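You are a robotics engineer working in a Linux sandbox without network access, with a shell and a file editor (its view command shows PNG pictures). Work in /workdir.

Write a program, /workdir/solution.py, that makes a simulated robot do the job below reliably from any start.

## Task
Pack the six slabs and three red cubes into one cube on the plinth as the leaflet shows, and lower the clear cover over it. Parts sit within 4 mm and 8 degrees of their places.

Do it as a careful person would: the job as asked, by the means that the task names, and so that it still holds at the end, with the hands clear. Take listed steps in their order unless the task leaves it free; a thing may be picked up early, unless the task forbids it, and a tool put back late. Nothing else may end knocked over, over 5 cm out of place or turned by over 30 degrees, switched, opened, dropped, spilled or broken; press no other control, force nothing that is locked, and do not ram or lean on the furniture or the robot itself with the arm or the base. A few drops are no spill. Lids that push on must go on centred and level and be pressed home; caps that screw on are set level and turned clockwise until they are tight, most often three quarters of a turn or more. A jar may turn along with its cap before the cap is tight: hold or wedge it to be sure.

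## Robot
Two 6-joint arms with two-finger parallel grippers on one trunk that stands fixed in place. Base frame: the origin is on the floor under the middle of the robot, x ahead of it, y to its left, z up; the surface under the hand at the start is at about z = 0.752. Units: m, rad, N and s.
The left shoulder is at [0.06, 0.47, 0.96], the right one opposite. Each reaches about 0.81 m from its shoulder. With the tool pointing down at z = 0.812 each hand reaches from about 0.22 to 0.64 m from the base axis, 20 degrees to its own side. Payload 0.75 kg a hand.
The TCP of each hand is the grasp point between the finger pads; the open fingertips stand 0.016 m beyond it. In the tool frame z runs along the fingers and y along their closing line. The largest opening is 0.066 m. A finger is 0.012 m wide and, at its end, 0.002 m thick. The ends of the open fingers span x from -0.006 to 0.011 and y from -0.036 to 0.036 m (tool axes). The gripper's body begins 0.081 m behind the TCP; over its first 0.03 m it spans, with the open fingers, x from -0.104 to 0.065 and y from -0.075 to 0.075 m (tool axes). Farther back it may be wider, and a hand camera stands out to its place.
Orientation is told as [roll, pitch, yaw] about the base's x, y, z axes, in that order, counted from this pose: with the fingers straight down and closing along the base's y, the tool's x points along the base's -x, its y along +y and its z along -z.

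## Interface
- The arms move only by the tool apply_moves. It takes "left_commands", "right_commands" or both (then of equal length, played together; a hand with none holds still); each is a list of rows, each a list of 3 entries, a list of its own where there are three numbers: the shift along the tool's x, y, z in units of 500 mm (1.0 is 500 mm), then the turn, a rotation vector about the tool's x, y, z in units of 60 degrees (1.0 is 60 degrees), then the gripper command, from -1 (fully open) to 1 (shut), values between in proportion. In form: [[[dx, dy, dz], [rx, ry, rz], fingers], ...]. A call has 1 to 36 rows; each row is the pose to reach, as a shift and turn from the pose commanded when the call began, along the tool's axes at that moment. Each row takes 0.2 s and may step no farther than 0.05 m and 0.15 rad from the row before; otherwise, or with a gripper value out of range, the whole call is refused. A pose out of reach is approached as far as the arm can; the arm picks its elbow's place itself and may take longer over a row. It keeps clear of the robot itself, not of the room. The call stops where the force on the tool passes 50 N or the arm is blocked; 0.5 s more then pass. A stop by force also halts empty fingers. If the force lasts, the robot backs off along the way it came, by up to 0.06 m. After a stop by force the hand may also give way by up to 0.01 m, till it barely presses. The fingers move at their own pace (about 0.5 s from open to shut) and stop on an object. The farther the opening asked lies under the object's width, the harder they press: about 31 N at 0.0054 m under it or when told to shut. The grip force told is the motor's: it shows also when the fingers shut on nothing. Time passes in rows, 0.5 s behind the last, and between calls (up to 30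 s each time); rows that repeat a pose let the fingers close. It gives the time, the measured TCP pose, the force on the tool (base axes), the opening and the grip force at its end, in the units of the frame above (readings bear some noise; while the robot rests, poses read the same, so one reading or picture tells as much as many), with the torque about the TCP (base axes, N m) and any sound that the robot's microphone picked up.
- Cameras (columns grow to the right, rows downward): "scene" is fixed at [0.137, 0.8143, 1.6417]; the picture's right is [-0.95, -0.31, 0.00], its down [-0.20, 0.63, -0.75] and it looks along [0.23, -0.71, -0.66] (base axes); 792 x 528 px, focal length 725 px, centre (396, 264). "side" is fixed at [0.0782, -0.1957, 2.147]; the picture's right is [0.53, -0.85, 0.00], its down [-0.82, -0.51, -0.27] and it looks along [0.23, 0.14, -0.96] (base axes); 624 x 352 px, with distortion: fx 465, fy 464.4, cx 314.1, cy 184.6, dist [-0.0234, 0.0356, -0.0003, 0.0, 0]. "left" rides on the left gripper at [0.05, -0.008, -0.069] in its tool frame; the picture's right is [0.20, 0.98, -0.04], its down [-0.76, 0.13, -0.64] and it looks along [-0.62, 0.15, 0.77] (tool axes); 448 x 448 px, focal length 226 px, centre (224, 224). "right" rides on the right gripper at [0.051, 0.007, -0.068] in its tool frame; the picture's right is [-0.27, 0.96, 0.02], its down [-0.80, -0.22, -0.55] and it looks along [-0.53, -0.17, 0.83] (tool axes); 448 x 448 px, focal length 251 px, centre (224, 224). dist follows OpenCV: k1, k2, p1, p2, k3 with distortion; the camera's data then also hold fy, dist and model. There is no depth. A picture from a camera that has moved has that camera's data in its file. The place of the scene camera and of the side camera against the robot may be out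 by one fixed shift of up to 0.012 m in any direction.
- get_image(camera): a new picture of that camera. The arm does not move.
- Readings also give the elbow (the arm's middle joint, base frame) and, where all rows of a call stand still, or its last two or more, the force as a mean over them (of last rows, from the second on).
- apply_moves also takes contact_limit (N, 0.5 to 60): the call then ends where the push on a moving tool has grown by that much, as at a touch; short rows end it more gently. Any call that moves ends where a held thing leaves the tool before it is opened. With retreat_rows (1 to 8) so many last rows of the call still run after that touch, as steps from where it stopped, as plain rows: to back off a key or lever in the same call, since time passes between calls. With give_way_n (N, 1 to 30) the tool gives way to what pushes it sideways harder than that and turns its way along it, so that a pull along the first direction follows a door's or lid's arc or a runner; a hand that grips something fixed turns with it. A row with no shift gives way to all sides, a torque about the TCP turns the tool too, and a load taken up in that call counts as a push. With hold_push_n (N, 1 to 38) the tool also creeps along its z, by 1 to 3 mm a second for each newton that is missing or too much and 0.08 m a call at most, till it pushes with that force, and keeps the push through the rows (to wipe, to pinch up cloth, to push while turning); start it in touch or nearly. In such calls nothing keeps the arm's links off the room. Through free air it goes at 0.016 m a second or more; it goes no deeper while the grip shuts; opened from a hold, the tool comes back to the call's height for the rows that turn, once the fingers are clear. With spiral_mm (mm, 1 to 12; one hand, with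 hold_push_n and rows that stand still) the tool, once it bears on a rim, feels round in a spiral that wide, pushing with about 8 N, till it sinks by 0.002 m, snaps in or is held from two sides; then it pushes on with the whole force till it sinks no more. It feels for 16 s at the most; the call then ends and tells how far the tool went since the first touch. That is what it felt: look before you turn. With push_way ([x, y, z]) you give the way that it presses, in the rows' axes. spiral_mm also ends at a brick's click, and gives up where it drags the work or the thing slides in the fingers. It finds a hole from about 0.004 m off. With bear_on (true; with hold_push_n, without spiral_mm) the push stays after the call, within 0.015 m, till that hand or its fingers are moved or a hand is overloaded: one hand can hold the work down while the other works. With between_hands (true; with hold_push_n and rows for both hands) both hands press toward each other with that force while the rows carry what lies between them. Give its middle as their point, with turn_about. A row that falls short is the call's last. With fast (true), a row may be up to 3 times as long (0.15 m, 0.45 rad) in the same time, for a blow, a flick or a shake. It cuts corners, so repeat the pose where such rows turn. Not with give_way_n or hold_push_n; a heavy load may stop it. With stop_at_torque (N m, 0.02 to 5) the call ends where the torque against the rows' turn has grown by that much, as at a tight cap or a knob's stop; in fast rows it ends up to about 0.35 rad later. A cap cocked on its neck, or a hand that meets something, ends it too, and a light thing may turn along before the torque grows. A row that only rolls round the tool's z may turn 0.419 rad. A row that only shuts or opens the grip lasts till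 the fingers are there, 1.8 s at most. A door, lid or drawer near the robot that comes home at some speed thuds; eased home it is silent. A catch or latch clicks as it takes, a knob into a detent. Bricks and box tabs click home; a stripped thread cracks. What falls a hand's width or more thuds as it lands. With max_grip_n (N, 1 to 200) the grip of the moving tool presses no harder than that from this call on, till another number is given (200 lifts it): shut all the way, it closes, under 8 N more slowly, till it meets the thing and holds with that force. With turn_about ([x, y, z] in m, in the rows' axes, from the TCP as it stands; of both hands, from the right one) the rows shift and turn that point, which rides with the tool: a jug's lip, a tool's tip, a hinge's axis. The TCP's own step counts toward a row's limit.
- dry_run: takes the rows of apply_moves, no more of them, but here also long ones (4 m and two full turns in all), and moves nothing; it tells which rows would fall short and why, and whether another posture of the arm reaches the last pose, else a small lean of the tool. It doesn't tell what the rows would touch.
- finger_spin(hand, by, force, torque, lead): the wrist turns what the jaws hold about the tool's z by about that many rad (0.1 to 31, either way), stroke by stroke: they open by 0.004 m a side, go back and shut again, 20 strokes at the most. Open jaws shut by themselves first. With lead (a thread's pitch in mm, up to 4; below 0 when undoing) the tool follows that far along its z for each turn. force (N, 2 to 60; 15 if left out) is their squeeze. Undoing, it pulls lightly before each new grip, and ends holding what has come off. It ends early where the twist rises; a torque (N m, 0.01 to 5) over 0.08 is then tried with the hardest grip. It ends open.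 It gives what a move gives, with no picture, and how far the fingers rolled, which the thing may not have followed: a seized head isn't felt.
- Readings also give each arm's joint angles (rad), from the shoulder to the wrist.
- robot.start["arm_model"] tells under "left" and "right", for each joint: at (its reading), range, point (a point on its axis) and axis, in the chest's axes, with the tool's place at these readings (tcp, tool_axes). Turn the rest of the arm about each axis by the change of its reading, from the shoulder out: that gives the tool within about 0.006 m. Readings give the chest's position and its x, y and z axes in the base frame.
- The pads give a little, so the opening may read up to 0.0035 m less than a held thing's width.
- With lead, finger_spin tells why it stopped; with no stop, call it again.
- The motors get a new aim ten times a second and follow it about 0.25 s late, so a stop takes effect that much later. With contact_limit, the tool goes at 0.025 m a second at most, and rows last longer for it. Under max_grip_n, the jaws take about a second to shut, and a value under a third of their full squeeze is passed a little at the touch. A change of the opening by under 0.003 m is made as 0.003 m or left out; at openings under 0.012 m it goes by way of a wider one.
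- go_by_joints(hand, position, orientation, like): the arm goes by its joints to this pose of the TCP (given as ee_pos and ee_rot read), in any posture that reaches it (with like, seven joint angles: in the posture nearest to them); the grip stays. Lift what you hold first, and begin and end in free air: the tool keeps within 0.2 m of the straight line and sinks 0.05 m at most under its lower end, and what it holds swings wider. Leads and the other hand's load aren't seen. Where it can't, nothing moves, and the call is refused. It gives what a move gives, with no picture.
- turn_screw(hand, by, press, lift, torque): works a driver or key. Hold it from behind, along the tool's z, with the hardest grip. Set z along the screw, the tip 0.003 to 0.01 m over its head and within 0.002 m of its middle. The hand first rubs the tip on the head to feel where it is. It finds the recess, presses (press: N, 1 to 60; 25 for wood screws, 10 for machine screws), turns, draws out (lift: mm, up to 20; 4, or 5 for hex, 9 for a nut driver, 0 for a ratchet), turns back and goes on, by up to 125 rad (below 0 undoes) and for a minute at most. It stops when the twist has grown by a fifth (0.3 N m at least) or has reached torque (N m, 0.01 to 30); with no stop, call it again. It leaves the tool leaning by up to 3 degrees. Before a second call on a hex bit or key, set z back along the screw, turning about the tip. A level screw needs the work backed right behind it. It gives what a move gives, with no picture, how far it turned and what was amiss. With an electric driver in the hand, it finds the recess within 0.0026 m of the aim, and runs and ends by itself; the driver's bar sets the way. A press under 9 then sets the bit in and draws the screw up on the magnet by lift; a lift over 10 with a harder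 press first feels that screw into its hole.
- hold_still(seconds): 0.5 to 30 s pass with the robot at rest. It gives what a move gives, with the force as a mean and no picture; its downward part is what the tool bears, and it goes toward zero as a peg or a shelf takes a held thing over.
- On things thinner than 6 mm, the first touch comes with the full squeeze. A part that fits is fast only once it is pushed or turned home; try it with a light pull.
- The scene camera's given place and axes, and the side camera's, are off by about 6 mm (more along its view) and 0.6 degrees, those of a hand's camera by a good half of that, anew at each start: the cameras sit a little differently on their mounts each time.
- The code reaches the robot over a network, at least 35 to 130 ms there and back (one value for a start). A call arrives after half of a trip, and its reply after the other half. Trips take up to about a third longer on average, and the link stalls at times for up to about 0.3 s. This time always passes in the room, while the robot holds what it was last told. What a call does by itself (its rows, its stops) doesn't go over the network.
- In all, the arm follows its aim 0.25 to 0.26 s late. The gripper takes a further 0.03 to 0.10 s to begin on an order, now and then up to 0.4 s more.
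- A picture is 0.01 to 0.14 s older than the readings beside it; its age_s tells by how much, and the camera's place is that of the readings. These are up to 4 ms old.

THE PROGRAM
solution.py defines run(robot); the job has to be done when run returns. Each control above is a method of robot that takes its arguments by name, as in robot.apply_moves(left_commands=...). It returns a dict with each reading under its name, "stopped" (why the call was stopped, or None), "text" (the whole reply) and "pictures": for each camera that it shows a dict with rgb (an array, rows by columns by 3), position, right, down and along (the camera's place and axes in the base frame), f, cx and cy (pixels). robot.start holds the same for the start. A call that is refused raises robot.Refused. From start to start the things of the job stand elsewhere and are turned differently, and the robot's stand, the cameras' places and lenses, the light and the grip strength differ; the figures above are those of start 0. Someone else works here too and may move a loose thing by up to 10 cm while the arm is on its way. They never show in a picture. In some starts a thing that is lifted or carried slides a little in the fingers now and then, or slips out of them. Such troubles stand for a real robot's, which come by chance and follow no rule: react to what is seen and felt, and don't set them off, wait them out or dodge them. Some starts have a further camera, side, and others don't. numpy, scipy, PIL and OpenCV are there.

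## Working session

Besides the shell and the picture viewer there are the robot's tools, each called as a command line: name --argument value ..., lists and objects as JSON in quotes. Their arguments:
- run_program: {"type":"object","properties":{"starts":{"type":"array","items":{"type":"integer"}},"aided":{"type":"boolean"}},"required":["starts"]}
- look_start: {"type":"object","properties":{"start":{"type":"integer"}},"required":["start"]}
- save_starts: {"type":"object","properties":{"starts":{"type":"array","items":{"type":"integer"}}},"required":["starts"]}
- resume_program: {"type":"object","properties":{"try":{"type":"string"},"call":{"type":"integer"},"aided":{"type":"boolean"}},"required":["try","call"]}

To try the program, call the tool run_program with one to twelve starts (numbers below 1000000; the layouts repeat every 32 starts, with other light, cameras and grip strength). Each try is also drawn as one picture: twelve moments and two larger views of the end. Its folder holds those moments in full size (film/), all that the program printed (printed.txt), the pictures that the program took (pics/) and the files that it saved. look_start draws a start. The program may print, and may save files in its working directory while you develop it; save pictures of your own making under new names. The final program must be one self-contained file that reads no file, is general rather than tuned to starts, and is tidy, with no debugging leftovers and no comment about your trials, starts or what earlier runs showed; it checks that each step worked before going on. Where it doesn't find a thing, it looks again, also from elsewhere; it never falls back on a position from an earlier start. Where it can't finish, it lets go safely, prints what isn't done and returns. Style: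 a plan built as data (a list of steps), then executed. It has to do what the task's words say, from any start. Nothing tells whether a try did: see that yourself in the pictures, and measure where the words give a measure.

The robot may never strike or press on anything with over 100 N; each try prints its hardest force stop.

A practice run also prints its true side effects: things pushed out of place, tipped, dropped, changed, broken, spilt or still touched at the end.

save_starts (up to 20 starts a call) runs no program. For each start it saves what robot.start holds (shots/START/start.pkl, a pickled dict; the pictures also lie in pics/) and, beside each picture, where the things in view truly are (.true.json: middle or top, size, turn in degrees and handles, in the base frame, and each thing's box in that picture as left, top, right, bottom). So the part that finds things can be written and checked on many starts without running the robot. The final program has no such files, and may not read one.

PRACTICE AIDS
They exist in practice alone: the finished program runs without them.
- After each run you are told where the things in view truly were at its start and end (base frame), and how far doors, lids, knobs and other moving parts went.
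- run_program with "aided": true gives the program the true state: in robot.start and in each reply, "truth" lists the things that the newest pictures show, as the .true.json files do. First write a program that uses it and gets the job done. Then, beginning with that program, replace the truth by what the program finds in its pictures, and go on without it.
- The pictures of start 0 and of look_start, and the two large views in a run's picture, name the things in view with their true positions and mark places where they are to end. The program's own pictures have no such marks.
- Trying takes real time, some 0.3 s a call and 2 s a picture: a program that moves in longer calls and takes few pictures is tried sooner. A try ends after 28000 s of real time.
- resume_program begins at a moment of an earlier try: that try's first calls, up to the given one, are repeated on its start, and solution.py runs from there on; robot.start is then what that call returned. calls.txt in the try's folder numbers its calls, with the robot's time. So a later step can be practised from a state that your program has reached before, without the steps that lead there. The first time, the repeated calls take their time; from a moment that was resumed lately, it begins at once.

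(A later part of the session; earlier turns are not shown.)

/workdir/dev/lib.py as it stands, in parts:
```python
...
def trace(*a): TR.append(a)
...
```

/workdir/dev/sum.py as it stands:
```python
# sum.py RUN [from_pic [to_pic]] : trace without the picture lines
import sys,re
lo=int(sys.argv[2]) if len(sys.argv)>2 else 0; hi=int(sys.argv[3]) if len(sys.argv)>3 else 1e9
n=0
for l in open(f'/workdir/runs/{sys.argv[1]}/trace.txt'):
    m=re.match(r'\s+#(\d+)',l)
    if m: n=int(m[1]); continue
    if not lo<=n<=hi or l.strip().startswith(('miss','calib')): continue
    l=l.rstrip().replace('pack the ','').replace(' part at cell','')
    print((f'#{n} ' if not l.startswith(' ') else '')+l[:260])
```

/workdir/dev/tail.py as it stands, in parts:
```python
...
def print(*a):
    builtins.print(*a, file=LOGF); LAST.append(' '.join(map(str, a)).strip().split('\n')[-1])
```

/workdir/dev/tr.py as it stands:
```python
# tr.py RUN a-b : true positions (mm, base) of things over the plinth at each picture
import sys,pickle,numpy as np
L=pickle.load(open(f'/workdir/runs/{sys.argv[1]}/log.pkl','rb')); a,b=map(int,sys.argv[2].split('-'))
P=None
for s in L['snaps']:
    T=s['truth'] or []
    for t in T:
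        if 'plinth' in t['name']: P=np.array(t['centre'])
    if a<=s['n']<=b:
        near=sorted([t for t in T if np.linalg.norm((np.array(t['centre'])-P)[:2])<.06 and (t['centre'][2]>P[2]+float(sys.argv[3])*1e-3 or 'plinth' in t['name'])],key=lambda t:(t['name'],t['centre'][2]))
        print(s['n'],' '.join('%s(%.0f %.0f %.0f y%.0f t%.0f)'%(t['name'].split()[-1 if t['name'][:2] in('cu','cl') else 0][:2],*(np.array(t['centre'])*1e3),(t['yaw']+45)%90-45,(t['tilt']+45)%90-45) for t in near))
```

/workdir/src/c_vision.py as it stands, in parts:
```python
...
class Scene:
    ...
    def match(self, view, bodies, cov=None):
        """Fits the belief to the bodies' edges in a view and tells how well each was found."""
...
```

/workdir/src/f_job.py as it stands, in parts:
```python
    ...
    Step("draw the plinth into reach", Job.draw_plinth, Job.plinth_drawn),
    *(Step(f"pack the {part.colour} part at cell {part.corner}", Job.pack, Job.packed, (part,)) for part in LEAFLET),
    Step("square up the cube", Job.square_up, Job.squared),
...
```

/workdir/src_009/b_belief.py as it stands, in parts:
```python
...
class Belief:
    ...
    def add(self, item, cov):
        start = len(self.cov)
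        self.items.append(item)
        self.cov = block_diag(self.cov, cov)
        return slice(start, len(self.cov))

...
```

```bash
cd /workdir && python3 dev/sum.py 010_start1 135 | cut -c1-330
```

```text
  SEEN [344.9 2.6] cr[0.2 -0.4 0.8] y-0 t0 re[0.7 -0.3 0.1] y-0 t0 re[0.4 -1.8 -0.0] y0 t0 gr[0.5 0.2 0.3] y0 t0 bl[0.1 -0.3 -0.1] y-0 t0 cr[-0.6 1.2 0.7] y-0 t0 gr[-3.3 0.3 -0.2] y-0 t0 bl[-0.8 -0.5 0.2] y-1 t0
  TRUE [344.0 0.0] cr[-0.5 -0.0 -0.4] y0 t0 re[-0.8 -0.3 -0.4] y0 t0 re[-1.0 -0.2 -0.6] y0 t0 gr[0.0 0.3 0.0] y0 t0 bl[-0.3 0.0 0.0] y0 t0 cr[-0.8 0.8 -0.8] y-1 t0 gr[-3.4 0.9 -0.2] y0 t0 bl[-0.7 -0.3 -0.2] y-1 t0
#148 STEP red (2, 2, 2) call 380 k 0.968
  grip left red [390.9 183.2 764.8] lean 0 0 w [22.8 36.8] cost 0.0
  gripped [22.8 21.8]
  SEEN [346.4 1.9] cr[-0.1 -0.2 0.8] y-0 t0 re[0.7 -0.3 0.1] y-0 t0 re[0.3 -1.7 -0.0] y0 t0 gr[0.2 0.4 0.3] y0 t0 bl[0.1 -0.3 -0.1] y-0 t0 cr[-1.0 1.2 0.6] y-0 t0 gr[-4.1 0.3 -0.2] y-0 t0 bl[-1.4 -0.6 0.5] y-1 t0 re[1.4 0.6 0.1] y-1 t0
  TRUE [344.0 0.0] cr[-0.5 -0.0 -0.3] y0 t0 re[-0.8 -0.3 -0.3] y0 t0 re[-1.0 -0.2 -0.6] y0 t0 gr[0.0 0.3 0.0] y0 t0 bl[-0.3 0.0 0.0] y0 t0 cr[-0.8 0.8 -0.8] y-1 t0 gr[-3.4 0.9 -0.2] y0 t0 bl[-0.7 -0.3 -0.2] y-1 t0 re[1.8 0.5 -0.8] y-1 t0
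#162 STEP green (0, 0, 1) call 415 k 0.967
   shove left green [ 3.8 -0.9  0. ] [ 62.6 -15.3 -76.5] -21.034974997985636
  SEEN [345.9 2.1] cr[-0.0 -0.2 0.8] y-0 t0 re[0.6 0.1 0.1] y-0 t0 re[0.3 -1.7 -0.0] y0 t0 gr[0.2 0.4 0.3] y0 t0 bl[0.0 -0.2 -0.1] y-0 t0 cr[-0.9 1.2 0.7] y-1 t0 gr[0.4 0.0 -0.2] y0 t0 bl[-0.2 -0.5 0.4] y-0 t0 re[1.5 0.7 0.2] y-1 t0
  TRUE [344.0 0.0] cr[-0.5 -0.0 -0.4] y0 t0 re[-0.8 -0.3 -0.4] y0 t0 re[-1.0 -0.2 -0.6] y0 t0 gr[0.0 0.3 0.0] y0 t0 bl[-0.3 0.0 0.0] y0 t0 cr[-0.8 0.8 -0.8] y-1 t0 gr[0.9 -0.1 -0.2] y1 t0 bl[0.5 -1.0 -0.2] y1 t0 re[1.8 0.5 -0.8] y-1 t0
#171 STEP push the plinth back to where it stood call 438 k 0.968
  route [345.9 2.1] [465.9 -9.9] [465.9 -9.9]
   shove left plinth [79.6 -8.   0. ] [ 25.6  -6.3 -96.5] -22.698415538017375
  SEEN [396.6 -21.8] cr[-0.1 -0.2 0.8] y-0 t0 re[0.5 0.1 0.0] y-0 t0 re[0.3 -1.7 -0.0] y0 t0 gr[0.2 0.4 0.3] y0 t0 bl[0.1 0.7 -0.3] y-0 t0 cr[-1.9 -5.2 0.7] y-7 t0 gr[-5.9 -6.7 -0.2] y-6 t0 bl[-4.7 -11.0 0.5] y-6 t0 re[0.5 -10.0 0.2] y-7 t0
  TRUE [393.0 -25.0] cr[-0.7 1.3 -0.4] y0 t0 re[-0.2 1.4 -0.4] y0 t0 re[-0.7 0.7 -0.6] y0 t0 gr[-0.1 1.1 0.0] y0 t0 bl[0.3 1.2 0.0] y0 t0 cr[-0.6 3.0 -0.8] y-1 t0 gr[0.2 1.7 -0.2] y0 t0 bl[0.5 0.9 -0.2] y1 t0 re[1.0 2.1 -0.8] y-1 t0
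#175 STEP cream (0, 1, 2) call 452 k 0.968
  no grip
  no grip
  no grip
  no grip
#175 Setback in 'cream (0, 1, 2)': there is no way to take the cream thing
#175 STEP cream (0, 1, 2) call 452 k 0.968
  no grip
  no grip
  no grip
  no grip
#175 Setback in 'cream (0, 1, 2)': there is no way to take the cream thing
#175 STEP cream (0, 1, 2) call 452 k 0.968
  no grip
  no grip
  no grip
  no grip
#175 Setback in 'cream (0, 1, 2)': there is no way to take the cream thing
#175 STEP cream (0, 1, 2) call 452 k 0.968
  no grip
  no grip
  no grip
  no grip
#175 Setback in 'cream (0, 1, 2)': there is no way to take the cream thing
#175 STEP cream (0, 1, 2) call 452 k 0.968
  no grip
  no grip
  no grip
  no grip
#175 Setback in 'cream (0, 1, 2)': there is no way to take the cream thing
#175 STEP cream (0, 1, 2) call 452 k 0.968
#175 Not done: cream (0, 1, 2); green (0, 0, 1); blue (2, 0, 1); red (2, 2, 2); push the plinth back to where it stood; lower the cover over the cube
```

```bash
cd /workdir && python3 dev/sum.py 010_start4 150 | cut -c1-330
```

```text
  SEEN [337.4 15.6] cr[0.3 -0.7 1.1] y-0 t0 re[-0.1 -0.2 -0.4] y-0 t0 re[0.1 -0.1 0.4] y-0 t0 gr[0.1 -0.2 0.6] y0 t0 bl[0.3 -0.6 0.4] y-0 t0 cr[-0.9 -0.1 0.8] y-0 t0 gr[-1.2 -0.6 0.1] y0 t0 bl[-1.5 -0.6 0.5] y0 t0 re[1.1 0.9 0.2] y-1 t0
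  TRUE [336.0 17.0] cr[-0.9 -0.4 -0.5] y0 t0 re[-1.0 -0.4 -0.5] y0 t0 re[-0.9 -0.3 0.2] y0 t0 gr[0.4 -0.9 -0.1] y0 t0 bl[-0.7 -1.3 -0.1] y0 t0 cr[-0.6 -1.3 -0.1] y0 t0 gr[-0.6 -1.4 -0.5] y1 t0 bl[-0.9 -0.4 -0.5] y0 t0 re[1.0 0.4 -0.1] y-1 t0
#158 STEP push the plinth back to where it stood call 413 k 0.973
  route [337.4 15.6] [439.4 63.6] [439.4 63.6]
   shove left plinth [72.4 34.1  0. ] [ 23.2  11.1 -96.6] -23.651828112828994
  SEEN [405.4 44.9] cr[0.3 -0.6 1.1] y-0 t0 re[-0.2 -0.2 -0.4] y-0 t0 re[0.1 -0.1 0.4] y-0 t0 gr[0.1 -0.2 0.6] y0 t0 bl[0.3 -0.5 0.5] y-0 t0 cr[-1.3 -0.7 0.8] y-0 t0 gr[-1.4 -0.5 0.4] y-0 t0 bl[-0.8 -1.0 0.6] y0 t0 re[0.2 0.1 0.2] y-1 t0
  TRUE [405.0 45.0] cr[-0.9 -0.4 -0.4] y0 t0 re[-1.0 -0.4 -0.4] y0 t0 re[-0.9 -0.3 0.2] y0 t0 gr[-0.6 -1.2 -0.1] y0 t0 bl[-1.0 -0.3 -0.1] y0 t0 cr[-1.6 -1.6 -0.1] y0 t0 gr[-1.9 -0.8 -0.5] y0 t0 bl[-1.5 -1.7 -0.5] y0 t0 re[-0.9 -0.3 -0.1] y-2 t0
#162 STEP push the plinth back to where it stood call 426 k 0.972
  route [405.4 44.9] [441.4 56.9] [441.4 56.9]
   shove left plinth [36. 12.  0.] [ 31.2  14.6 -93.9] -23.629609178184353
   stopped stopped in row 3 (left hand): the held thing left the tool; the commanded pose is now the measured one
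#163 Setback in 'push the plinth back to where it stood': the left arm was stopped: stopped in row 3 (left hand): the held thing left the tool; the commanded pose is now the measured one
#163 STEP lower the cover over the cube call 434 k 0.972
  grip right cover [570.1 -164.7 789.5] lean 25 25 w [22.9 36.9] cost 1.6
  gripped [22.9 22.3]
#177 Setback in 'lower the cover over the cube': the cover caught on something
#177 STEP lower the cover over the cube call 469 k 0.972
  SEEN [435.6 53.5] cr[0.3 -0.6 1.1] y-0 t0 re[-0.4 -0.3 -0.4] y-0 t0 re[0.1 -0.1 0.4] y-0 t0 gr[0.1 -0.2 0.6] y0 t0 bl[0.2 -0.5 0.6] y0 t0 cr[-1.7 -0.9 0.8] y-0 t0 gr[-1.6 -0.5 0.4] y-0 t0 bl[-0.7 -0.9 0.6] y-1 t0 re[-0.8 -0.2 0.3] y-1 t0
  TRUE [435.0 53.0] cr[-1.4 -0.4 -0.4] y0 t0 re[-0.6 -0.3 -0.4] y0 t0 re[-0.9 -0.4 0.2] y0 t0 gr[-0.4 -0.4 -0.1] y0 t0 bl[-0.5 -0.8 -0.1] y0 t0 cr[-1.9 -2.1 -0.1] y0 t0 gr[-2.0 -1.6 -0.4] y0 t0 bl[-0.6 -1.8 -0.4] y-1 t0 re[-1.3 -0.4 -0.1] y-2 t0
  grip right cover [312.2 -299.4 781.1] lean 25 25 w [22.9 36.9] cost 1.0
  gripped [22.9 22.4]
#202 Setback in 'lower the cover over the cube': the work is not where it was
#202 STEP lower the cover over the cube call 527 k 0.971
  SEEN [435.8 54.0] cr[0.3 -0.5 1.1] y-0 t0 re[-0.4 -0.3 -0.3] y-0 t0 re[0.1 -0.1 0.4] y-0 t0 gr[0.1 -0.2 0.6] y0 t0 bl[0.2 -0.5 0.6] y0 t0 cr[-2.1 -3.1 0.8] y0 t0 gr[-1.9 -2.7 0.4] y-0 t0 bl[-0.9 -2.9 0.6] y-0 t0 re[-1.3 -3.3 0.5] y-1 t0
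  TRUE [435.0 53.0] cr[-1.4 -0.4 -0.4] y0 t0 re[-0.6 -0.4 -0.4] y0 t0 re[-0.6 -1.3 0.3] y0 t0 gr[-0.4 -0.4 -0.1] y0 t0 bl[-0.5 -0.8 -0.1] y0 t0 cr[-2.1 -4.3 -0.0] y0 t0 gr[-2.2 -3.8 -0.4] y0 t0 bl[-0.8 -4.1 -0.4] y0 t0 re[-1.6 -4.9 -0.0] y0 t0
#210 STEP cream (0, 1, 2) call 550 k 0.971
  no grip
  no grip
  no grip
  no grip
#210 Setback in 'cream (0, 1, 2)': there is no way to take the cream thing
#210 STEP cream (0, 1, 2) call 550 k 0.971
  no grip
  no grip
  no grip
  no grip
#210 Setback in 'cream (0, 1, 2)': there is no way to take the cream thing
#210 STEP cream (0, 1, 2) call 550 k 0.971
  no grip
  no grip
  no grip
  no grip
#210 Setback in 'cream (0, 1, 2)': there is no way to take the cream thing
#210 STEP cream (0, 1, 2) call 550 k 0.971
  no grip
  no grip
  no grip
  no grip
#210 Setback in 'cream (0, 1, 2)': there is no way to take the cream thing
#210 STEP cream (0, 1, 2) call 550 k 0.971
  no grip
  no grip
  no grip
  no grip
#210 Setback in 'cream (0, 1, 2)': there is no way to take the cream thing
#210 STEP cream (0, 1, 2) call 550 k 0.971
#210 Not done: cream (0, 1, 2); red (2, 2, 2); square up the cube; lower the cover over the cube
```

```bash
cd /workdir && cat > dev/sum.py <<'E'
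# sum.py RUN [from_pic [to_pic]] : trace without the picture lines (lower parts dropped from SEEN/TRUE unless ALL=1)
import sys,re,os
lo=int(sys.argv[2]) if len(sys.argv)>2 else 0; hi=int(sys.argv[3]) if len(sys.argv)>3 else 1e9
n=0; seen=set()
for l in open(f'/workdir/runs/{sys.argv[1]}/trace.txt'):
    m=re.match(r'\s+#(\d+)',l)
    if m: n=int(m[1]); seen=set(); continue
    if not lo<=n<=hi or l.strip().startswith(('miss','calib','gripped')) or l in seen: continue
    seen.add(l)
    l=l.rstrip().replace('pack the ','').replace(' part at cell','')
    if l.strip().startswith(('SEEN','TRUE')):
        if os.environ.get('NOSEEN'): continue
        l=re.sub(r' y-?0(?= )','',l); l=re.sub(r' t-?0\b','',l)
        p=re.split(r' (?=[a-z]{2}\[)',l)
        if len(p)>6 and not os.environ.get('ALL'): l=' '.join(p[:1]+['..']+p[6:])
    l=re.sub(r"Setback in '[^']*'",'SETBACK',l); l=re.sub(r' k \d\.\d+$','',l)
    print((f'#{n} ' if not l.startswith(' ') else '')+l[:230])
E
for s in 5 7; do echo == $s; python3 dev/sum.py 010_start$s 150; done
```

```text
== 5
#152 STEP green (0, 0, 1) call 404
  grip left green [310.9 299.2 766.2] lean 10 10 w [44.9 58.9] cost 0.3
  SEEN [326.8 -17.2] .. cr[-0.2 -1.0 0.7] gr[-0.2 -1.7 0.1]
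  TRUE [322.0 -16.0] .. cr[0.5 -1.8 -0.2] gr[0.3 -2.0 0.1]
#167 STEP blue (2, 0, 1) call 440
  grip left blue [454.4 122.4 776.7] lean 10 10 w [44.9 58.9] cost 0.4
  SEEN [327.1 -17.5] .. cr[-1.5 -0.7 0.6] gr[-1.0 -1.7 0.0] bl[1.7 -1.0 0.2] y-1
  TRUE [322.0 -16.0] .. cr[0.2 -0.8 -0.2] gr[0.1 -1.1 0.1] y-1 bl[2.5 -1.6 0.1] y-1
#180 STEP red (2, 2, 2) call 471
  grip left red [455.7 63.8 765.3] lean 10 -10 w [22.3 36.3] cost 0.1
  SEEN [326.8 -17.7] .. cr[-0.8 -0.5 0.8] gr[-0.8 -1.3 0.3] y-1 bl[1.8 -0.8 0.4] y-1 re[1.4 0.6 -0.0]
  TRUE [322.0 -16.0] .. cr[0.2 -0.8 -0.2] gr[0.1 -1.1 0.1] y-1 bl[2.5 -1.6 0.1] y-1 re[2.2 0.6 -0.2]
#192 STEP square up the cube call 500
#192 STEP push the plinth back to where it stood call 500
  route [326.8 -17.7] [476.8 -53.7] [476.8 -53.7]
   shove right plinth [ 77.8 -18.7   0. ] [ 14.7   8.5 -98.5] -17.83241227667068
  SEEN [397.0 -22.7] .. cr[-1.3 -1.2 0.9] gr[-1.4 -0.5 0.4] bl[0.3 -1.0 0.4] y-1 re[-0.3 -0.3 -0.0]
  TRUE [393.0 -22.0] .. cr[-1.2 -1.0 -0.2] y-1 gr[-1.6 -0.4 0.1] y-1 bl[-0.6 -1.7 0.1] y-1 re[-0.5 -0.4 -0.2]
#196 STEP push the plinth back to where it stood call 515
  route [397.0 -22.7] [403.0 -28.7] [481.0 -52.7]
   shove right plinth [ 75.3 -26.9   0. ] [ 33.8  -5.4 -94. ] -22.539281573003034
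  SEEN [466.5 -32.5] .. cr[-1.5 -1.3 0.9] gr[-1.5 -0.8 0.4] bl[-0.3 -1.3 0.4] y-1 re[-1.0 -0.9 0.0]
  TRUE [463.0 -32.0] .. cr[-2.2 -1.1 -0.2] gr[-2.6 -0.5 0.1] bl[-1.8 -0.9 0.1] y-1 re[-2.5 -0.6 -0.2]
#200 STEP lower the cover over the cube call 529
  grip right cover [515.6 -191.6 789.0] lean 18 -18 w [22.3 36.3] cost 0.4
#210 SETBACK: the cover caught on something
#210 STEP lower the cover over the cube call 549
  SEEN [466.3 -32.5] .. cr[-1.7 -0.8 0.9] gr[-1.7 -0.7 0.5] bl[-0.5 -1.1 0.4] y-1 re[-1.1 -0.9 0.3] y1
  TRUE [463.0 -32.0] .. cr[-2.2 -1.1 -0.2] gr[-2.6 -0.5 0.1] bl[-1.8 -0.9 0.1] y-1 re[-2.5 -0.6 -0.2]
  grip right cover [280.3 -118.6 779.3] lean 18 18 w [22.3 36.3] cost 0.4
#228 SETBACK: the cover caught on something
#228 STEP lower the cover over the cube call 596
  SEEN [466.6 -32.4] .. cr[-1.4 -0.7 0.9] gr[-1.6 -0.2 0.5] bl[-0.5 -0.9 0.4] y-1 re[-1.4 -0.8 0.4] y1
  TRUE [463.0 -32.0] .. cr[-2.2 -1.1 -0.2] gr[-2.6 -0.5 0.1] bl[-1.8 -0.9 0.1] y-1 re[-2.5 -0.6 -0.2]
  grip right cover [279.8 -119.5 779.0] lean 18 -18 w [22.3 36.3] cost 0.4
#251 SETBACK: the cover caught on something
#251 STEP lower the cover over the cube call 653
  SEEN [466.8 -32.2] .. cr[-1.8 -0.9 0.8] gr[-1.7 -0.5 0.6] bl[-0.6 -1.0 0.4] y-1 re[-1.3 -1.0 0.6] y1 t1
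  TRUE [463.0 -32.0] .. cr[-2.2 -1.1 -0.2] gr[-2.6 -0.5 0.1] bl[-1.8 -0.9 0.1] y-1 re[-2.5 -0.6 -0.2]
  grip right cover [280.3 -119.4 779.1] lean 18 18 w [22.3 36.3] cost 0.4
#270 SETBACK: the cover caught on something
#270 STEP lower the cover over the cube call 701
  SEEN [466.9 -32.1] .. cr[-1.4 -0.8 0.8] gr[-1.6 -0.3 0.6] y-1 bl[-0.4 -0.9 0.4] y-1 re[-1.3 -0.8 0.6] y1 t1
  TRUE [463.0 -32.0] .. cr[-2.2 -1.1 -0.2] gr[-2.6 -0.5 0.1] bl[-1.8 -0.9 0.1] y-1 re[-2.5 -0.7 -0.2]
  grip right cover [279.7 -120.3 778.9] lean 18 -18 w [22.3 36.3] cost 0.4
#291 Traceback (most recent call last):
  File "solution.py", line 1688, in run
    try: real_run(Spy(robot))
         ~~~~~~~~^^^^^^^^^^^^
  File "solution.py", line 1602, in run
    step.action(job, *step.details)
    ~~~~~~~~~~~^^^^^^^^^^^^^^^^^^^^
  File "solution.py", line 1550, in lower_cover
    if not self.place(grip.seat, self.plinth, [(*middle[:2] / MM, *stage) for stage in stages]):
           ~~~~~~~~~~^^^^^^^^^^^^^^^^^^^^^^^^^^^^^^^^^^^^^^^^^^^^^^^^^^^^^^^^^^^^^^^^^^^^^^^^^^
  File "solution.py", line 1217, in place
    if self.steer(lambda: goal(offset), foot, tolerance * MM, *groups)[2] < -3.5 * MM:
       ~~~~~~~~~~^^^^^^^^^^^^^^^^^^^^^^^^^^^^^^^^^^^^^^^^^^^^^^^^^^^^^
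  File "solution.py", line 1138, in steer
    if not any(all(seen.keys() & group for group in groups) for seen in (self.look() for _ in range(3))):
           ~~~^^^^^^^^^^^^^^^^^^^^^^^^^^^^^^^^^^^^^^^^^^^^^^^^^^^^^^^^^^^^^^^^^^^^^^^^^^^^^^^^^^^^^^^^^^
  File "solution.py", line 1138, in <genexpr>
                                                                        ^^^^^^^^^^^^^^^^^^^^^^^^^^^^^^^
                                                                         ~~~~~~~~~^^
  File "solution.py", line 1016, in look
    trace("picture", self, picture)
    ~~~~~^^^^^^^^^^^^^^^^^^^^^^^^^^
  File "solution.py", line 1647, in trace
    if DEV['n'] > 290: raise RuntimeError('dev cut')
                       ^^^^^^^^^^^^^^^^^^^^^^^^^^^^^
#291 RuntimeError: dev cut
#291 
== 7
  SEEN [343.6 19.1] .. cr[-1.5 0.7 1.0] y-1 gr[-0.8 0.5 0.6] y-1 bl[0.1 -0.8 0.7] re[-0.4 2.3 -0.1] y-1
  TRUE [349.0 21.0] .. cr[-1.1 -0.1 0.0] y-1 gr[-0.7 0.1 -0.1] y-1 bl[0.4 -2.1 -0.1] re[-0.6 1.3 0.0]
#159 STEP square up the cube call 412
#159 STEP push the plinth back to where it stood call 412
  route [343.6 19.1] [445.6 19.1] [445.6 19.1]
   shove left plinth [80.  0.  0.] [ 23.3  -9.8 -96.7] -22.312098116351365
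  SEEN [421.2 15.3] .. cr[-1.6 0.4 1.0] y-1 gr[-0.8 0.4 0.6] y-1 bl[-0.1 -0.8 0.7] re[-0.7 2.3 0.6]
  TRUE [428.0 17.0] .. cr[-1.9 1.0 0.1] y-1 gr[-1.2 0.2 -0.0] y-1 bl[-0.2 -1.2 -0.0] re[-0.6 2.7 0.1]
#165 STEP square up the cube call 429
   shove left cream [ 1.3  0.5 -0. ] [ 58.9  24.  -77.2] -20.66304266728412
  SEEN [421.3 15.1] .. cr[-1.5 0.7 1.0] y-1 gr[-0.5 0.4 0.7] y-1 bl[0.1 -0.6 0.7] re[-0.8 2.6 0.7]
  TRUE [428.0 17.0] .. cr[-1.9 1.0 0.1] y-1 gr[-1.2 0.2 -0.1] y-1 bl[-0.2 -1.2 -0.1] re[-0.6 2.7 0.1]
#169 STEP push the plinth back to where it stood call 443
  route [421.3 15.1] [445.3 15.1] [445.3 15.1]
   shove left plinth [24.  0.  0.] [ 23.4 -10.4 -96.7] -22.153166141176214
   stopped stopped in row 4 (left hand): the held thing left the tool; the commanded pose is now the measured one
#172 SETBACK: the left arm was stopped: stopped in row 4 (left hand): the held thing left the tool; the commanded pose is now the measured one
#172 STEP lower the cover over the cube call 454
  grip right cover [553.8 -159.6 790.6] lean 18 18 w [25.3 39.3] cost 1.1
#192 SETBACK: the cover caught on something
#192 STEP lower the cover over the cube call 496
  SEEN [440.6 11.0] .. cr[-1.2 0.9 1.2] y-1 gr[-0.4 0.3 0.8] y-1 bl[-0.0 0.1 0.8] re[-1.4 1.6 0.7]
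  TRUE [447.0 13.0] .. cr[-2.4 0.5 0.1] gr[-1.3 0.1 -0.1] bl[-0.7 0.0 -0.1] y1 re[-1.4 1.3 0.1] y1
  grip right cover [312.5 -298.1 781.4] lean 18 18 w [25.3 39.3] cost 0.5
#213 SETBACK: the cover caught on something
#213 STEP lower the cover over the cube call 546
  SEEN [441.0 10.9] .. cr[-1.9 1.1 1.2] gr[-0.7 0.5 0.8] bl[-0.6 0.3 0.7] y1 re[-1.4 1.5 0.7]
  TRUE [447.0 13.0] .. cr[-2.4 0.5 0.1] gr[-1.3 0.1 -0.0] bl[-0.7 0.0 -0.0] y1 re[-1.4 1.3 0.1] y1
  grip right cover [311.0 -298.6 780.9] lean 18 18 w [25.3 39.3] cost 0.4
#243 SETBACK: the cover caught on something
#243 STEP lower the cover over the cube call 614
  SEEN [440.9 10.6] .. cr[-2.0 1.3 1.2] gr[-0.7 0.7 0.8] bl[-0.6 0.5 0.7] re[-1.0 1.7 0.8] y1
  TRUE [447.0 13.0] .. cr[-2.4 0.5 0.1] gr[-1.3 0.1 -0.0] bl[-0.7 0.0 -0.0] y1 re[-1.4 1.4 0.1] y1
  grip right cover [311.1 -297.6 780.9] lean 18 18 w [25.3 39.3] cost 0.4
#268 SETBACK: the cover caught on something
#268 STEP square up the cube call 672
  SEEN [441.0 10.5] .. cr[-2.1 1.4 1.2] gr[-0.8 0.7 0.8] bl[-0.6 0.5 0.6] re[-1.1 1.8 0.8]
  TRUE [447.0 13.0] .. cr[-2.4 0.5 0.1] gr[-1.3 0.1 -0.0] bl[-0.7 0.0 -0.0] y1 re[-1.4 1.4 0.1] y1
   shove left cream [ 1.7  0.7 -0. ] [ 59.5  23.9 -76.7] -20.762278329022468
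  SEEN [440.6 11.2] .. cr[-0.8 0.8 1.2] gr[-0.5 0.2 0.8] y-1 bl[-0.2 -0.2 0.6] re[-1.2 1.0 0.8] y1
  TRUE [447.0 13.0] .. cr[-1.4 0.1 0.1] y1 gr[-1.3 0.1 -0.0] bl[-0.7 0.0 -0.0] y1 re[-1.4 1.4 0.1] y1
#278 STEP lower the cover over the cube call 705
  grip right cover [311.7 -298.1 780.7] lean 18 18 w [25.3 39.3] cost 0.4
#291 Traceback (most recent call last):
  File "solution.py", line 1688, in run
    try: real_run(Spy(robot))
         ~~~~~~~~^^^^^^^^^^^^
  File "solution.py", line 1602, in run
    step.action(job, *step.details)
    ~~~~~~~~~~~^^^^^^^^^^^^^^^^^^^^
  File "solution.py", line 1550, in lower_cover
    if not self.place(grip.seat, self.plinth, [(*middle[:2] / MM, *stage) for stage in stages]):
           ~~~~~~~~~~^^^^^^^^^^^^^^^^^^^^^^^^^^^^^^^^^^^^^^^^^^^^^^^^^^^^^^^^^^^^^^^^^^^^^^^^^^
  File "solution.py", line 1217, in place
    if self.steer(lambda: goal(offset), foot, tolerance * MM, *groups)[2] < -3.5 * MM:
       ~~~~~~~~~~^^^^^^^^^^^^^^^^^^^^^^^^^^^^^^^^^^^^^^^^^^^^^^^^^^^^^
  File "solution.py", line 1138, in steer
    if not any(all(seen.keys() & group for group in groups) for seen in (self.look() for _ in range(3))):
           ~~~^^^^^^^^^^^^^^^^^^^^^^^^^^^^^^^^^^^^^^^^^^^^^^^^^^^^^^^^^^^^^^^^^^^^^^^^^^^^^^^^^^^^^^^^^^
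  File "solution.py", line 1138, in <genexpr>
                                                                        ^^^^^^^^^^^^^^^^^^^^^^^^^^^^^^^
                                                                         ~~~~~~~~~^^
  File "solution.py", line 1016, in look
    trace("picture", self, picture)
    ~~~~~^^^^^^^^^^^^^^^^^^^^^^^^^^
  File "solution.py", line 1647, in trace
    if DEV['n'] > 290: raise RuntimeError('dev cut')
                       ^^^^^^^^^^^^^^^^^^^^^^^^^^^^^
#291 RuntimeError: dev cut
#291 
```

```bash
cd /workdir && echo == 10; python3 dev/sum.py 010_start10 130; echo == 11;  python3 dev/sum.py 010_start11 0
```

```text
== 10
#136 STEP green (0, 0, 1) call 356
  grip left green [309.6 210.5 771.6] lean 0 0 w [45.2 59.2] cost 0.2
  SEEN [326.4 25.3] .. cr[1.6 0.4 0.7] gr[0.7 0.5 0.4]
  TRUE [333.0 25.0] .. cr[2.0 0.5 -0.6] gr[0.5 -0.0 -0.2]
#154 STEP blue (2, 0, 1) call 398
  no grip
  grip left blue [544.5 80.9 781.4] lean 18 -18 w [22.4 36.4] cost 0.7
#163 STEP blue (2, 0, 1) call 425
  grip left blue [312.1 209.2 771.7] lean 0 0 w [45.2 59.2] cost 0.2
  SEEN [326.1 25.2] .. cr[-0.1 0.6 0.7] gr[0.3 0.3 0.2] bl[1.1 0.4 0.2] y-1
  TRUE [333.0 25.0] .. cr[-0.8 0.4 -0.6] gr[-0.2 0.7 -0.2] bl[0.0 0.5 -0.2] y-2
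#182 STEP red (2, 2, 2) call 469
  grip left red [578.8 151.2 769.8] lean 10 -10 w [22.4 36.4] cost 0.3
  SEEN [325.7 25.0] .. cr[-0.0 1.0 0.7] gr[0.4 0.9 0.2] bl[1.1 0.6 0.3] y-1 re[1.9 0.0 -1.1] t9
  TRUE [333.0 25.0] .. cr[-0.8 0.4 -0.6] gr[-0.2 0.7 -0.2] bl[0.0 0.5 -0.2] y-2 re[-0.6 0.2 -0.6] y-1
#198 STEP red (2, 2, 2) call 506
  no grip
#198 SETBACK: there is no way to take the red thing
#198 Not done: red (2, 2, 2); push the plinth back to where it stood; lower the cover over the cube
== 11
#0 STEP find the things of the job call 0
#14 STEP draw the plinth into reach call 44
  route [513.7 94.6] [405.7 70.6] [321.7 16.6]
  grip left plinth [513.7 94.6 759.1] lean 0 -0 w [18.0 32.0] cost 0.2
#19 SETBACK: the fingers landed on something
#19 STEP draw the plinth into reach call 55
  route [513.2 94.5] [405.2 70.5] [321.2 16.5]
  grip left plinth [513.2 94.5 759.3] lean 0 -0 w [18.0 32.0] cost 0.2
#29 SETBACK: the fingers landed on something
#29 STEP draw the plinth into reach call 78
  route [512.6 95.1] [404.6 71.1] [326.6 17.1]
  grip left plinth [512.6 95.1 761.8] lean 0 -0 w [18.0 32.0] cost 0.2
#39 SETBACK: the fingers landed on something
#39 STEP draw the plinth into reach call 101
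  route [513.8 93.6] [393.8 69.6] [321.8 15.6]
  grip left plinth [513.8 93.6 762.5] lean 0 -0 w [18.0 32.0] cost 0.2
#50 SETBACK: the fingers landed on something
#50 STEP draw the plinth into reach call 125
  route [514.7 92.9] [394.7 68.9] [322.7 14.9]
  grip left plinth [514.7 92.9 761.9] lean 25 -25 w [18.0 32.0] cost 1.0
#64 STEP cream (1, 0, 0) call 161
  grip right cream [407.0 -145.1 772.5] lean 0 0 w [46.0 60.0] cost 0.3
  SEEN [335.7 19.2] cr[0.1 0.3 0.6]
  TRUE [331.0 22.0] cr[0.4 0.6 -0.3]
#76 STEP red (0, 0, 0) call 194
  grip left red [508.3 214.8 772.8] lean 0 0 w [22.8 36.8] cost 0.3
#85 SETBACK: the part caught on something
#85 STEP red (0, 0, 0) call 218
  SEEN [336.2 15.8] cr[0.3 0.2 0.8]
  TRUE [332.0 21.0] cr[0.4 -0.4 -0.3]
  grip left red [312.0 179.9 764.3] lean 0 0 w [22.8 36.8] cost 0.0
#101 SETBACK: the part caught on something
#101 STEP red (0, 0, 0) call 260
  SEEN [336.7 14.9] cr[0.4 0.0 0.9]
  TRUE [332.0 20.0] cr[1.2 -0.6 -0.3]
  grip left red [311.4 181.4 762.9] lean 0 0 w [22.8 36.8] cost 0.0
#122 SETBACK: the part caught on something
#122 STEP red (0, 0, 0) call 310
  SEEN [336.9 14.6] cr[0.4 -0.1 0.9]
  TRUE [332.0 20.0] cr[1.2 -0.6 -0.3]
  grip left red [313.4 177.4 763.3] lean 0 0 w [22.8 36.8] cost 0.0
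#137 SETBACK: the part caught on something
#137 STEP red (0, 0, 0) call 349
  SEEN [337.6 13.2] cr[0.4 -0.0 0.9] t1
  TRUE [333.0 18.0] cr[0.2 -0.6 -0.4]
  grip left red [311.6 181.0 762.6] lean 0 0 w [22.8 36.8] cost 0.0
#154 SETBACK: the part caught on something
#154 STEP red (0, 0, 0) call 392
  SEEN [337.7 13.1] cr[0.4 -0.1 0.9] t1
  TRUE [333.0 18.0] cr[0.2 -0.6 -0.4]
  grip left red [312.0 178.0 762.1] lean 0 0 w [22.8 36.8] cost 0.0
#172 SETBACK: the part caught on something
#172 STEP red (0, 0, 0) call 437
  SEEN [338.5 12.2] cr[0.4 -0.1 0.9] t1
  TRUE [334.0 17.0] cr[0.2 -0.6 -0.4]
#178 Not done: red (0, 0, 0); red (1, 1, 1); green (1, 2, 0); blue (0, 1, 0); cream (0, 1, 2); green (0, 0, 1); blue (2, 0, 1); red (2, 2, 2); push the plinth back to where it stood; lower the cover over the cube
```

```bash
cd /workdir && cat dev/show.py dev/mv.py && cat > dev/seg.py <<'E'
# seg.py RUN a-b : full trace between pictures
import sys,re
a,b=map(int,sys.argv[2].split('-')); n=0; w=int(sys.argv[3]) if len(sys.argv)>3 else 150
for l in open(f'/workdir/runs/{sys.argv[1]}/trace.txt'):
    m=re.match(r'\s+#(\d+)',l)
    if m: n=int(m[1])
    if a<=n<=b: print(l.strip()[:w])
E
python3 dev/seg.py 010_start11 15-30; python3 dev/mv.py 010_start11 14-20
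```

```text
# show.py RUN n1 a-b RUN2 n ... : overlays from runs -> tmp/a.png
import sys,pickle,cv2
sys.path.insert(0,'/workdir'); from mont import mont
ims=[]
for a in sys.argv[1:]:
    if '_' in a:
        S={s['n']:s for s in pickle.load(open(f'/workdir/runs/{a}/log.pkl','rb'))['snaps']}; tag=a.split('start')[1]; continue
    a=a.split('-')
    for n in range(int(a[0]),int(a[-1])+1):
        if n in S and 'jpg' in S[n]:
            im=cv2.imdecode(S[n]['jpg'],1)[:330].copy(); cv2.putText(im,'s'+tag,(3,34),0,.5,(0,255,255),1); ims.append(im)
mont(ims,min(4,len(ims)),'/workdir/tmp/a.png')
import sys,pickle,numpy as np
np.set_printoptions(suppress=True,linewidth=200,precision=1)
L=pickle.load(open(f'/workdir/runs/{sys.argv[1]}/log.pkl','rb')); a,b=map(int,sys.argv[2].split('-'))
M=L['moves']
f=lambda v:' '.join('%5.1f'%x for x in v*1e3)
for m,n in zip(M,M[1:]):
    if a<=m['n']<=b and 'q1' in m and n['side']==m['side']:
        q=n['q0']
        print(m['n'],m['kind'][:3],'want',f(m['aim']-m['q0']),'| got',f(q-m['q0']),'| lag',f(q-m['c1']),'L%.2f'%m['load'])
#15 c46 l k13 bl2/9 pl9/9 co8/6 cr6/9 bo1/9 bo3/9
#16 c48 l k13 bl2/9 bl6/9 gr2/9 pl9/8 cr7/9 re10/9 re8/9 bo3/9 bo2/9
route [513.7 94.6] [405.7 70.6] [321.7 16.6]
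grip left plinth [513.7 94.6 759.1] lean 0 -0 w [18.0 32.0] cost 0.2
#17 c50 l k13 bl3/9 gr4/9 pl8/7 re10/9 re4/9 bo2/9
#18 c53 l k13 gr1/9 pl6/7 re10/9 re2/9 bo1/9
miss [0.6 1.2 -1.6] [0.1 -0.3 -0.1]
#19 c55 l k13 pl5/7 re8/9 bo0/9 | AGAIN plinth 0.52/0.73>0.85/7
miss [0.3 0.9 -6.4] [0.4 -0.1 0.1]
Setback in 'draw the plinth into reach': the fingers landed on something
STEP draw the plinth into reach call 55 k 0.969
#20 c58 l k13 bl5/9 gr3/9 pl9/8 cr6/9 re10/9 re8/9 bo3/9 bo2/9
#21 c60 l k13 bl2/9 pl9/9 co7/6 cr5/9 bo1/9 bo3/9
route [513.2 94.5] [405.2 70.5] [321.2 16.5]
grip left plinth [513.2 94.5 759.3] lean 0 -0 w [18.0 32.0] cost 0.2
#22 c63 l k13 gr10/9 gr10/9 pl8/8 re10/9 re3/9 bo3/9
#23 c66 l k13 gr10/9 pl6/8 bo2/9
miss [-0.5 -0.2 -0.8] [-0.1 0.1 0.1]
#24 c68 l k13 gr5/9 pl5/8 bo2/9
miss [-1.0 0.1 -5.9] [0.1 0.6 0.0]
#25 c70 l k13 gr5/9 pl5/8 bo2/9
miss [-1.0 0.1 -5.9] [0.2 0.8 -0.0]
#26 c72 l k13 gr5/9 pl5/8 bo2/9
miss [-1.1 0.1 -5.8] [0.3 0.9 -0.1]
#27 c74 l k13 gr5/9 pl5/8 bo2/9
miss [-1.1 0.1 -5.7] [0.3 0.9 -0.1]
#28 c76 l k13 gr5/9 pl5/8 bo2/9
miss [-1.2 0.1 -5.6] [0.3 1.1 -0.1]
#29 c78 l k13 gr5/9 pl5/8 bo2/9
miss [-1.2 0.1 -5.6] [0.4 1.2 -0.1]
Setback in 'draw the plinth into reach': the fingers landed on something
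STEP draw the plinth into reach call 78 k 0.968
#30 c81 l k13 gr10/9 gr10/9 pl9/9 re10/9 re10/9 bo3/9
14 run want 409.0 406.6 -854.2  -1.5 237.0 409.2 | got 409.8 413.9 -864.8  -3.3 247.1 413.0 | lag  -1.3  13.2   4.4  -3.9   5.6   0.6 L0.54
15 run want -53.7 134.7 -261.9   8.0 228.7 1163.4 | got -53.9 132.0 -256.1  10.4 223.1 1158.0 | lag   1.3   3.5  20.8   0.3 -10.0  -8.6 L0.57
16 run want -23.8  20.5 184.9  -6.6 -94.4  22.7 | got -19.3  23.7 180.3 -12.8 -89.6  27.5 | lag   6.0   9.5  -5.6  -2.8   8.3   1.6 L0.56
17 run want  -3.2  38.0  51.6   1.9 -92.9  -2.4 | got  -2.0  39.5  43.7   3.9 -84.4  -1.3 | lag   2.7   7.7  -8.9  -0.1  12.0   4.6 L0.56
18 run want  -0.8  34.6  21.4  -4.3 -58.7  -1.7 | got  -1.3  24.1  19.8   0.0 -51.4 -13.5 | lag   1.0  -4.3  -2.5   7.6  10.8  -8.3 L0.56
19 run want  26.6 -95.3 -224.0  -3.2 217.6  26.8 | got  24.5 -101.0 -220.9  -1.4 217.3  28.2 | lag  -4.2  45.3  18.1   5.1  -4.8  -1.8 L0.56
20 run want  50.5 -129.2 250.3  -3.0 -224.9 -1173.5 | got  49.8 -125.0 249.1  -5.5 -227.0 -1174.6 | lag  -2.6  52.9  -2.2   0.8   1.4   2.4 L0.53
```

```bash
cd /workdir && python3 dev/seg.py 010_start5 204-211; python3 dev/tr.py 010_start5 205-211 80; echo; python3 dev/seg.py 010_start7 178-192; python3 dev/tr.py 010_start7 180-192 80;
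```

```text
#204 c539 r k13 bl1/9 co6/8 cr4/9 re6/9 bo2/9
#205 c541 r k13 bl2/9 co6/9 cr4/9 re6/9 bo2/9
miss [-0.7 1.2 0.8] [0.2 -0.1 -0.2] held [19.6 -0.3 60.4] [-17.2 -0.0]
#206 c543 r k13 bl3/9 co6/9 cr5/9 re5/9 bo2/9
miss [0.1 0.4 -0.3] [0.2 0.0 0.1] held [19.6 -0.3 60.3] [-17.2 0.0]
#207 c544 r k13 bl3/9 co6/9 cr5/9 re5/8 bo2/9
miss [0.1 0.2 -2.4] [0.2 0.0 -0.1] held [19.6 -0.3 60.3] [-17.2 0.0]
#208 c546 r k13 bl3/9 co6/9 cr4/9 re5/8 bo2/9
miss [-0.1 -0.6 -2.6] [0.1 0.1 -0.1] held [19.6 -0.3 60.3] [-17.2 0.0]
#209 c548 r k13 bl3/9 co6/9 cr5/9 re5/9 bo2/9
miss [0.3 -0.2 -0.1] [0.2 0.0 -0.0] held [19.6 -0.3 60.4] [-17.2 0.0]
#210 c549 r k13 bl3/9 co6/9 cr5/9 re5/9 bo2/9
miss [0.3 -0.1 -7.0] [0.2 0.0 0.0] held [19.6 -0.3 60.4] [-17.2 0.1]
Setback in 'lower the cover over the cube': the cover caught on something
STEP lower the cover over the cube call 549 k 0.944
#211 c553 r k13 co6/9 bo2/9
205 co(462 -33 898 y-8 t1) pl(463 -32 755 y-8 t0)
206 co(461 -33 885 y-8 t1) pl(463 -32 755 y-8 t0)
207 co(461 -32 885 y-8 t1) pl(463 -32 755 y-8 t0)
208 co(461 -32 885 y-8 t1) pl(463 -32 755 y-8 t0)
209 co(461 -32 882 y-8 t1) pl(463 -32 755 y-8 t0)
210 co(461 -32 882 y-8 t1) pl(463 -32 755 y-8 t0)
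211 pl(463 -32 755 y-8 t0)

#178 c469 r k13 pl4/9 co6/9 cr2/9 bo3/9
miss [-1.6 -2.6 -0.0] [0.1 -0.1 -0.4]
#179 c471 r k13 pl4/9 co6/9 cr2/9 bo3/9
miss [-0.2 -0.9 2.5] [0.4 -0.7 -0.3]
gripped [25.3 24.3]
#180 c474 r k13 bl8/9 pl1/6 co6/9 cr5/6 re10/9 bo3/9 bo1/9
#181 c476 r k13 bl8/9 co6/9 cr5/6 re7/9 bo3/9 bo1/9
miss [0.6 2.2 11.8] [0.9 -1.1 -0.1] held [-14.4 -0.2 65.6] [17.4 -0.2]
#182 c478 r k13 bl7/9 pl1/6 co6/9 cr4/5 re10/9 bo3/9 bo1/9
miss [0.1 -0.3 1.9] [0.3 -0.3 -0.3] held [-14.4 -0.2 65.6] [17.5 -0.2]
#183 c480 r k13 bl7/9 co6/9 cr5/6 re10/9 bo3/9 bo1/9
miss [1.4 0.0 8.7] [0.7 -0.7 -0.8] held [-14.4 -0.2 65.6] [17.5 -0.2]
#184 c482 r k13 bl8/9 co6/9 cr5/6 re7/6 bo3/9 bo1/9
miss [0.3 2.5 6.6] [1.0 -0.6 -0.5] held [-14.4 -0.2 65.6] [17.5 -0.2]
#185 c484 r k13 bl8/9 co6/9 cr4/5 re10/9 bo3/9 bo1/9
miss [1.1 1.3 3.3] [0.8 -0.5 -0.5] held [-14.4 -0.2 65.6] [17.5 -0.2]
#186 c485 r k13 bl8/9 co6/9 cr4/5 re10/9 bo3/9 bo1/9
miss [1.2 1.0 1.1] [0.8 -0.5 -0.5] held [-14.4 -0.2 65.6] [17.5 -0.2]
#187 c487 r k13 bl7/9 co6/9 cr5/5 re10/9 bo3/9 bo1/9
miss [-0.2 -0.5 -2.2] [0.7 0.1 -0.7] held [-14.4 -0.2 65.6] [17.5 -0.2]
#188 c489 r k13 bl7/9 co6/9 cr5/5 re10/9 bo3/9 bo1/9
miss [0.0 -1.6 -2.0] [0.4 0.2 -0.6] held [-14.4 -0.2 65.6] [17.5 -0.2]
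#189 c491 r k13 bl7/9 co6/9 cr5/5 re10/9 bo3/9 bo1/9
miss [-1.3 0.3 -0.8] [0.5 0.1 -0.6] held [-14.4 -0.2 65.6] [17.4 -0.2]
#190 c493 r k13 bl8/9 co6/9 cr5/6 re10/9 bo3/9 bo1/9
miss [-0.2 1.7 1.4] [0.9 -0.1 -0.6] held [-14.4 -0.2 65.6] [17.5 -0.2]
#191 c495 r k13 bl7/9 co6/9 cr5/5 re10/9 bo3/9 bo1/9
miss [0.2 0.1 -0.6] [0.8 0.1 -0.7] held [-14.4 -0.2 65.6] [17.5 -0.2]
#192 c496 r k13 bl7/9 co6/9 cr5/5 re10/9 bo3/9 bo1/9
miss [-0.1 -0.2 -7.9] [0.7 0.2 -0.7] held [-14.4 -0.2 65.6] [17.5 -0.2]
Setback in 'lower the cover over the cube': the cover caught on something
STEP lower the cover over the cube call 496 k 1.072
180 co(447 13 918 y22 t1) pl(447 13 756 y21 t0)
181 co(446 12 903 y22 t1) pl(447 13 756 y21 t0)
182 co(446 14 913 y22 t1) pl(447 13 756 y21 t0)
183 co(445 14 892 y23 t1) pl(447 13 756 y21 t0)
184 co(446 12 894 y22 t1) pl(447 13 756 y21 t0)
185 co(445 12 898 y22 t1) pl(447 13 756 y21 t0)
186 co(445 13 898 y22 t1) pl(447 13 756 y21 t0)
187 co(446 14 901 y22 t1) pl(447 13 756 y21 t0)
188 co(446 15 901 y22 t1) pl(447 13 756 y21 t0)
189 co(447 13 900 y22 t1) pl(447 13 756 y21 t0)
190 co(446 12 898 y22 t1) pl(447 13 756 y21 t0)
191 co(446 13 900 y22 t1) pl(447 13 756 y21 t0)
192 co(446 14 900 y22 t1) pl(447 13 756 y21 t0)
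```

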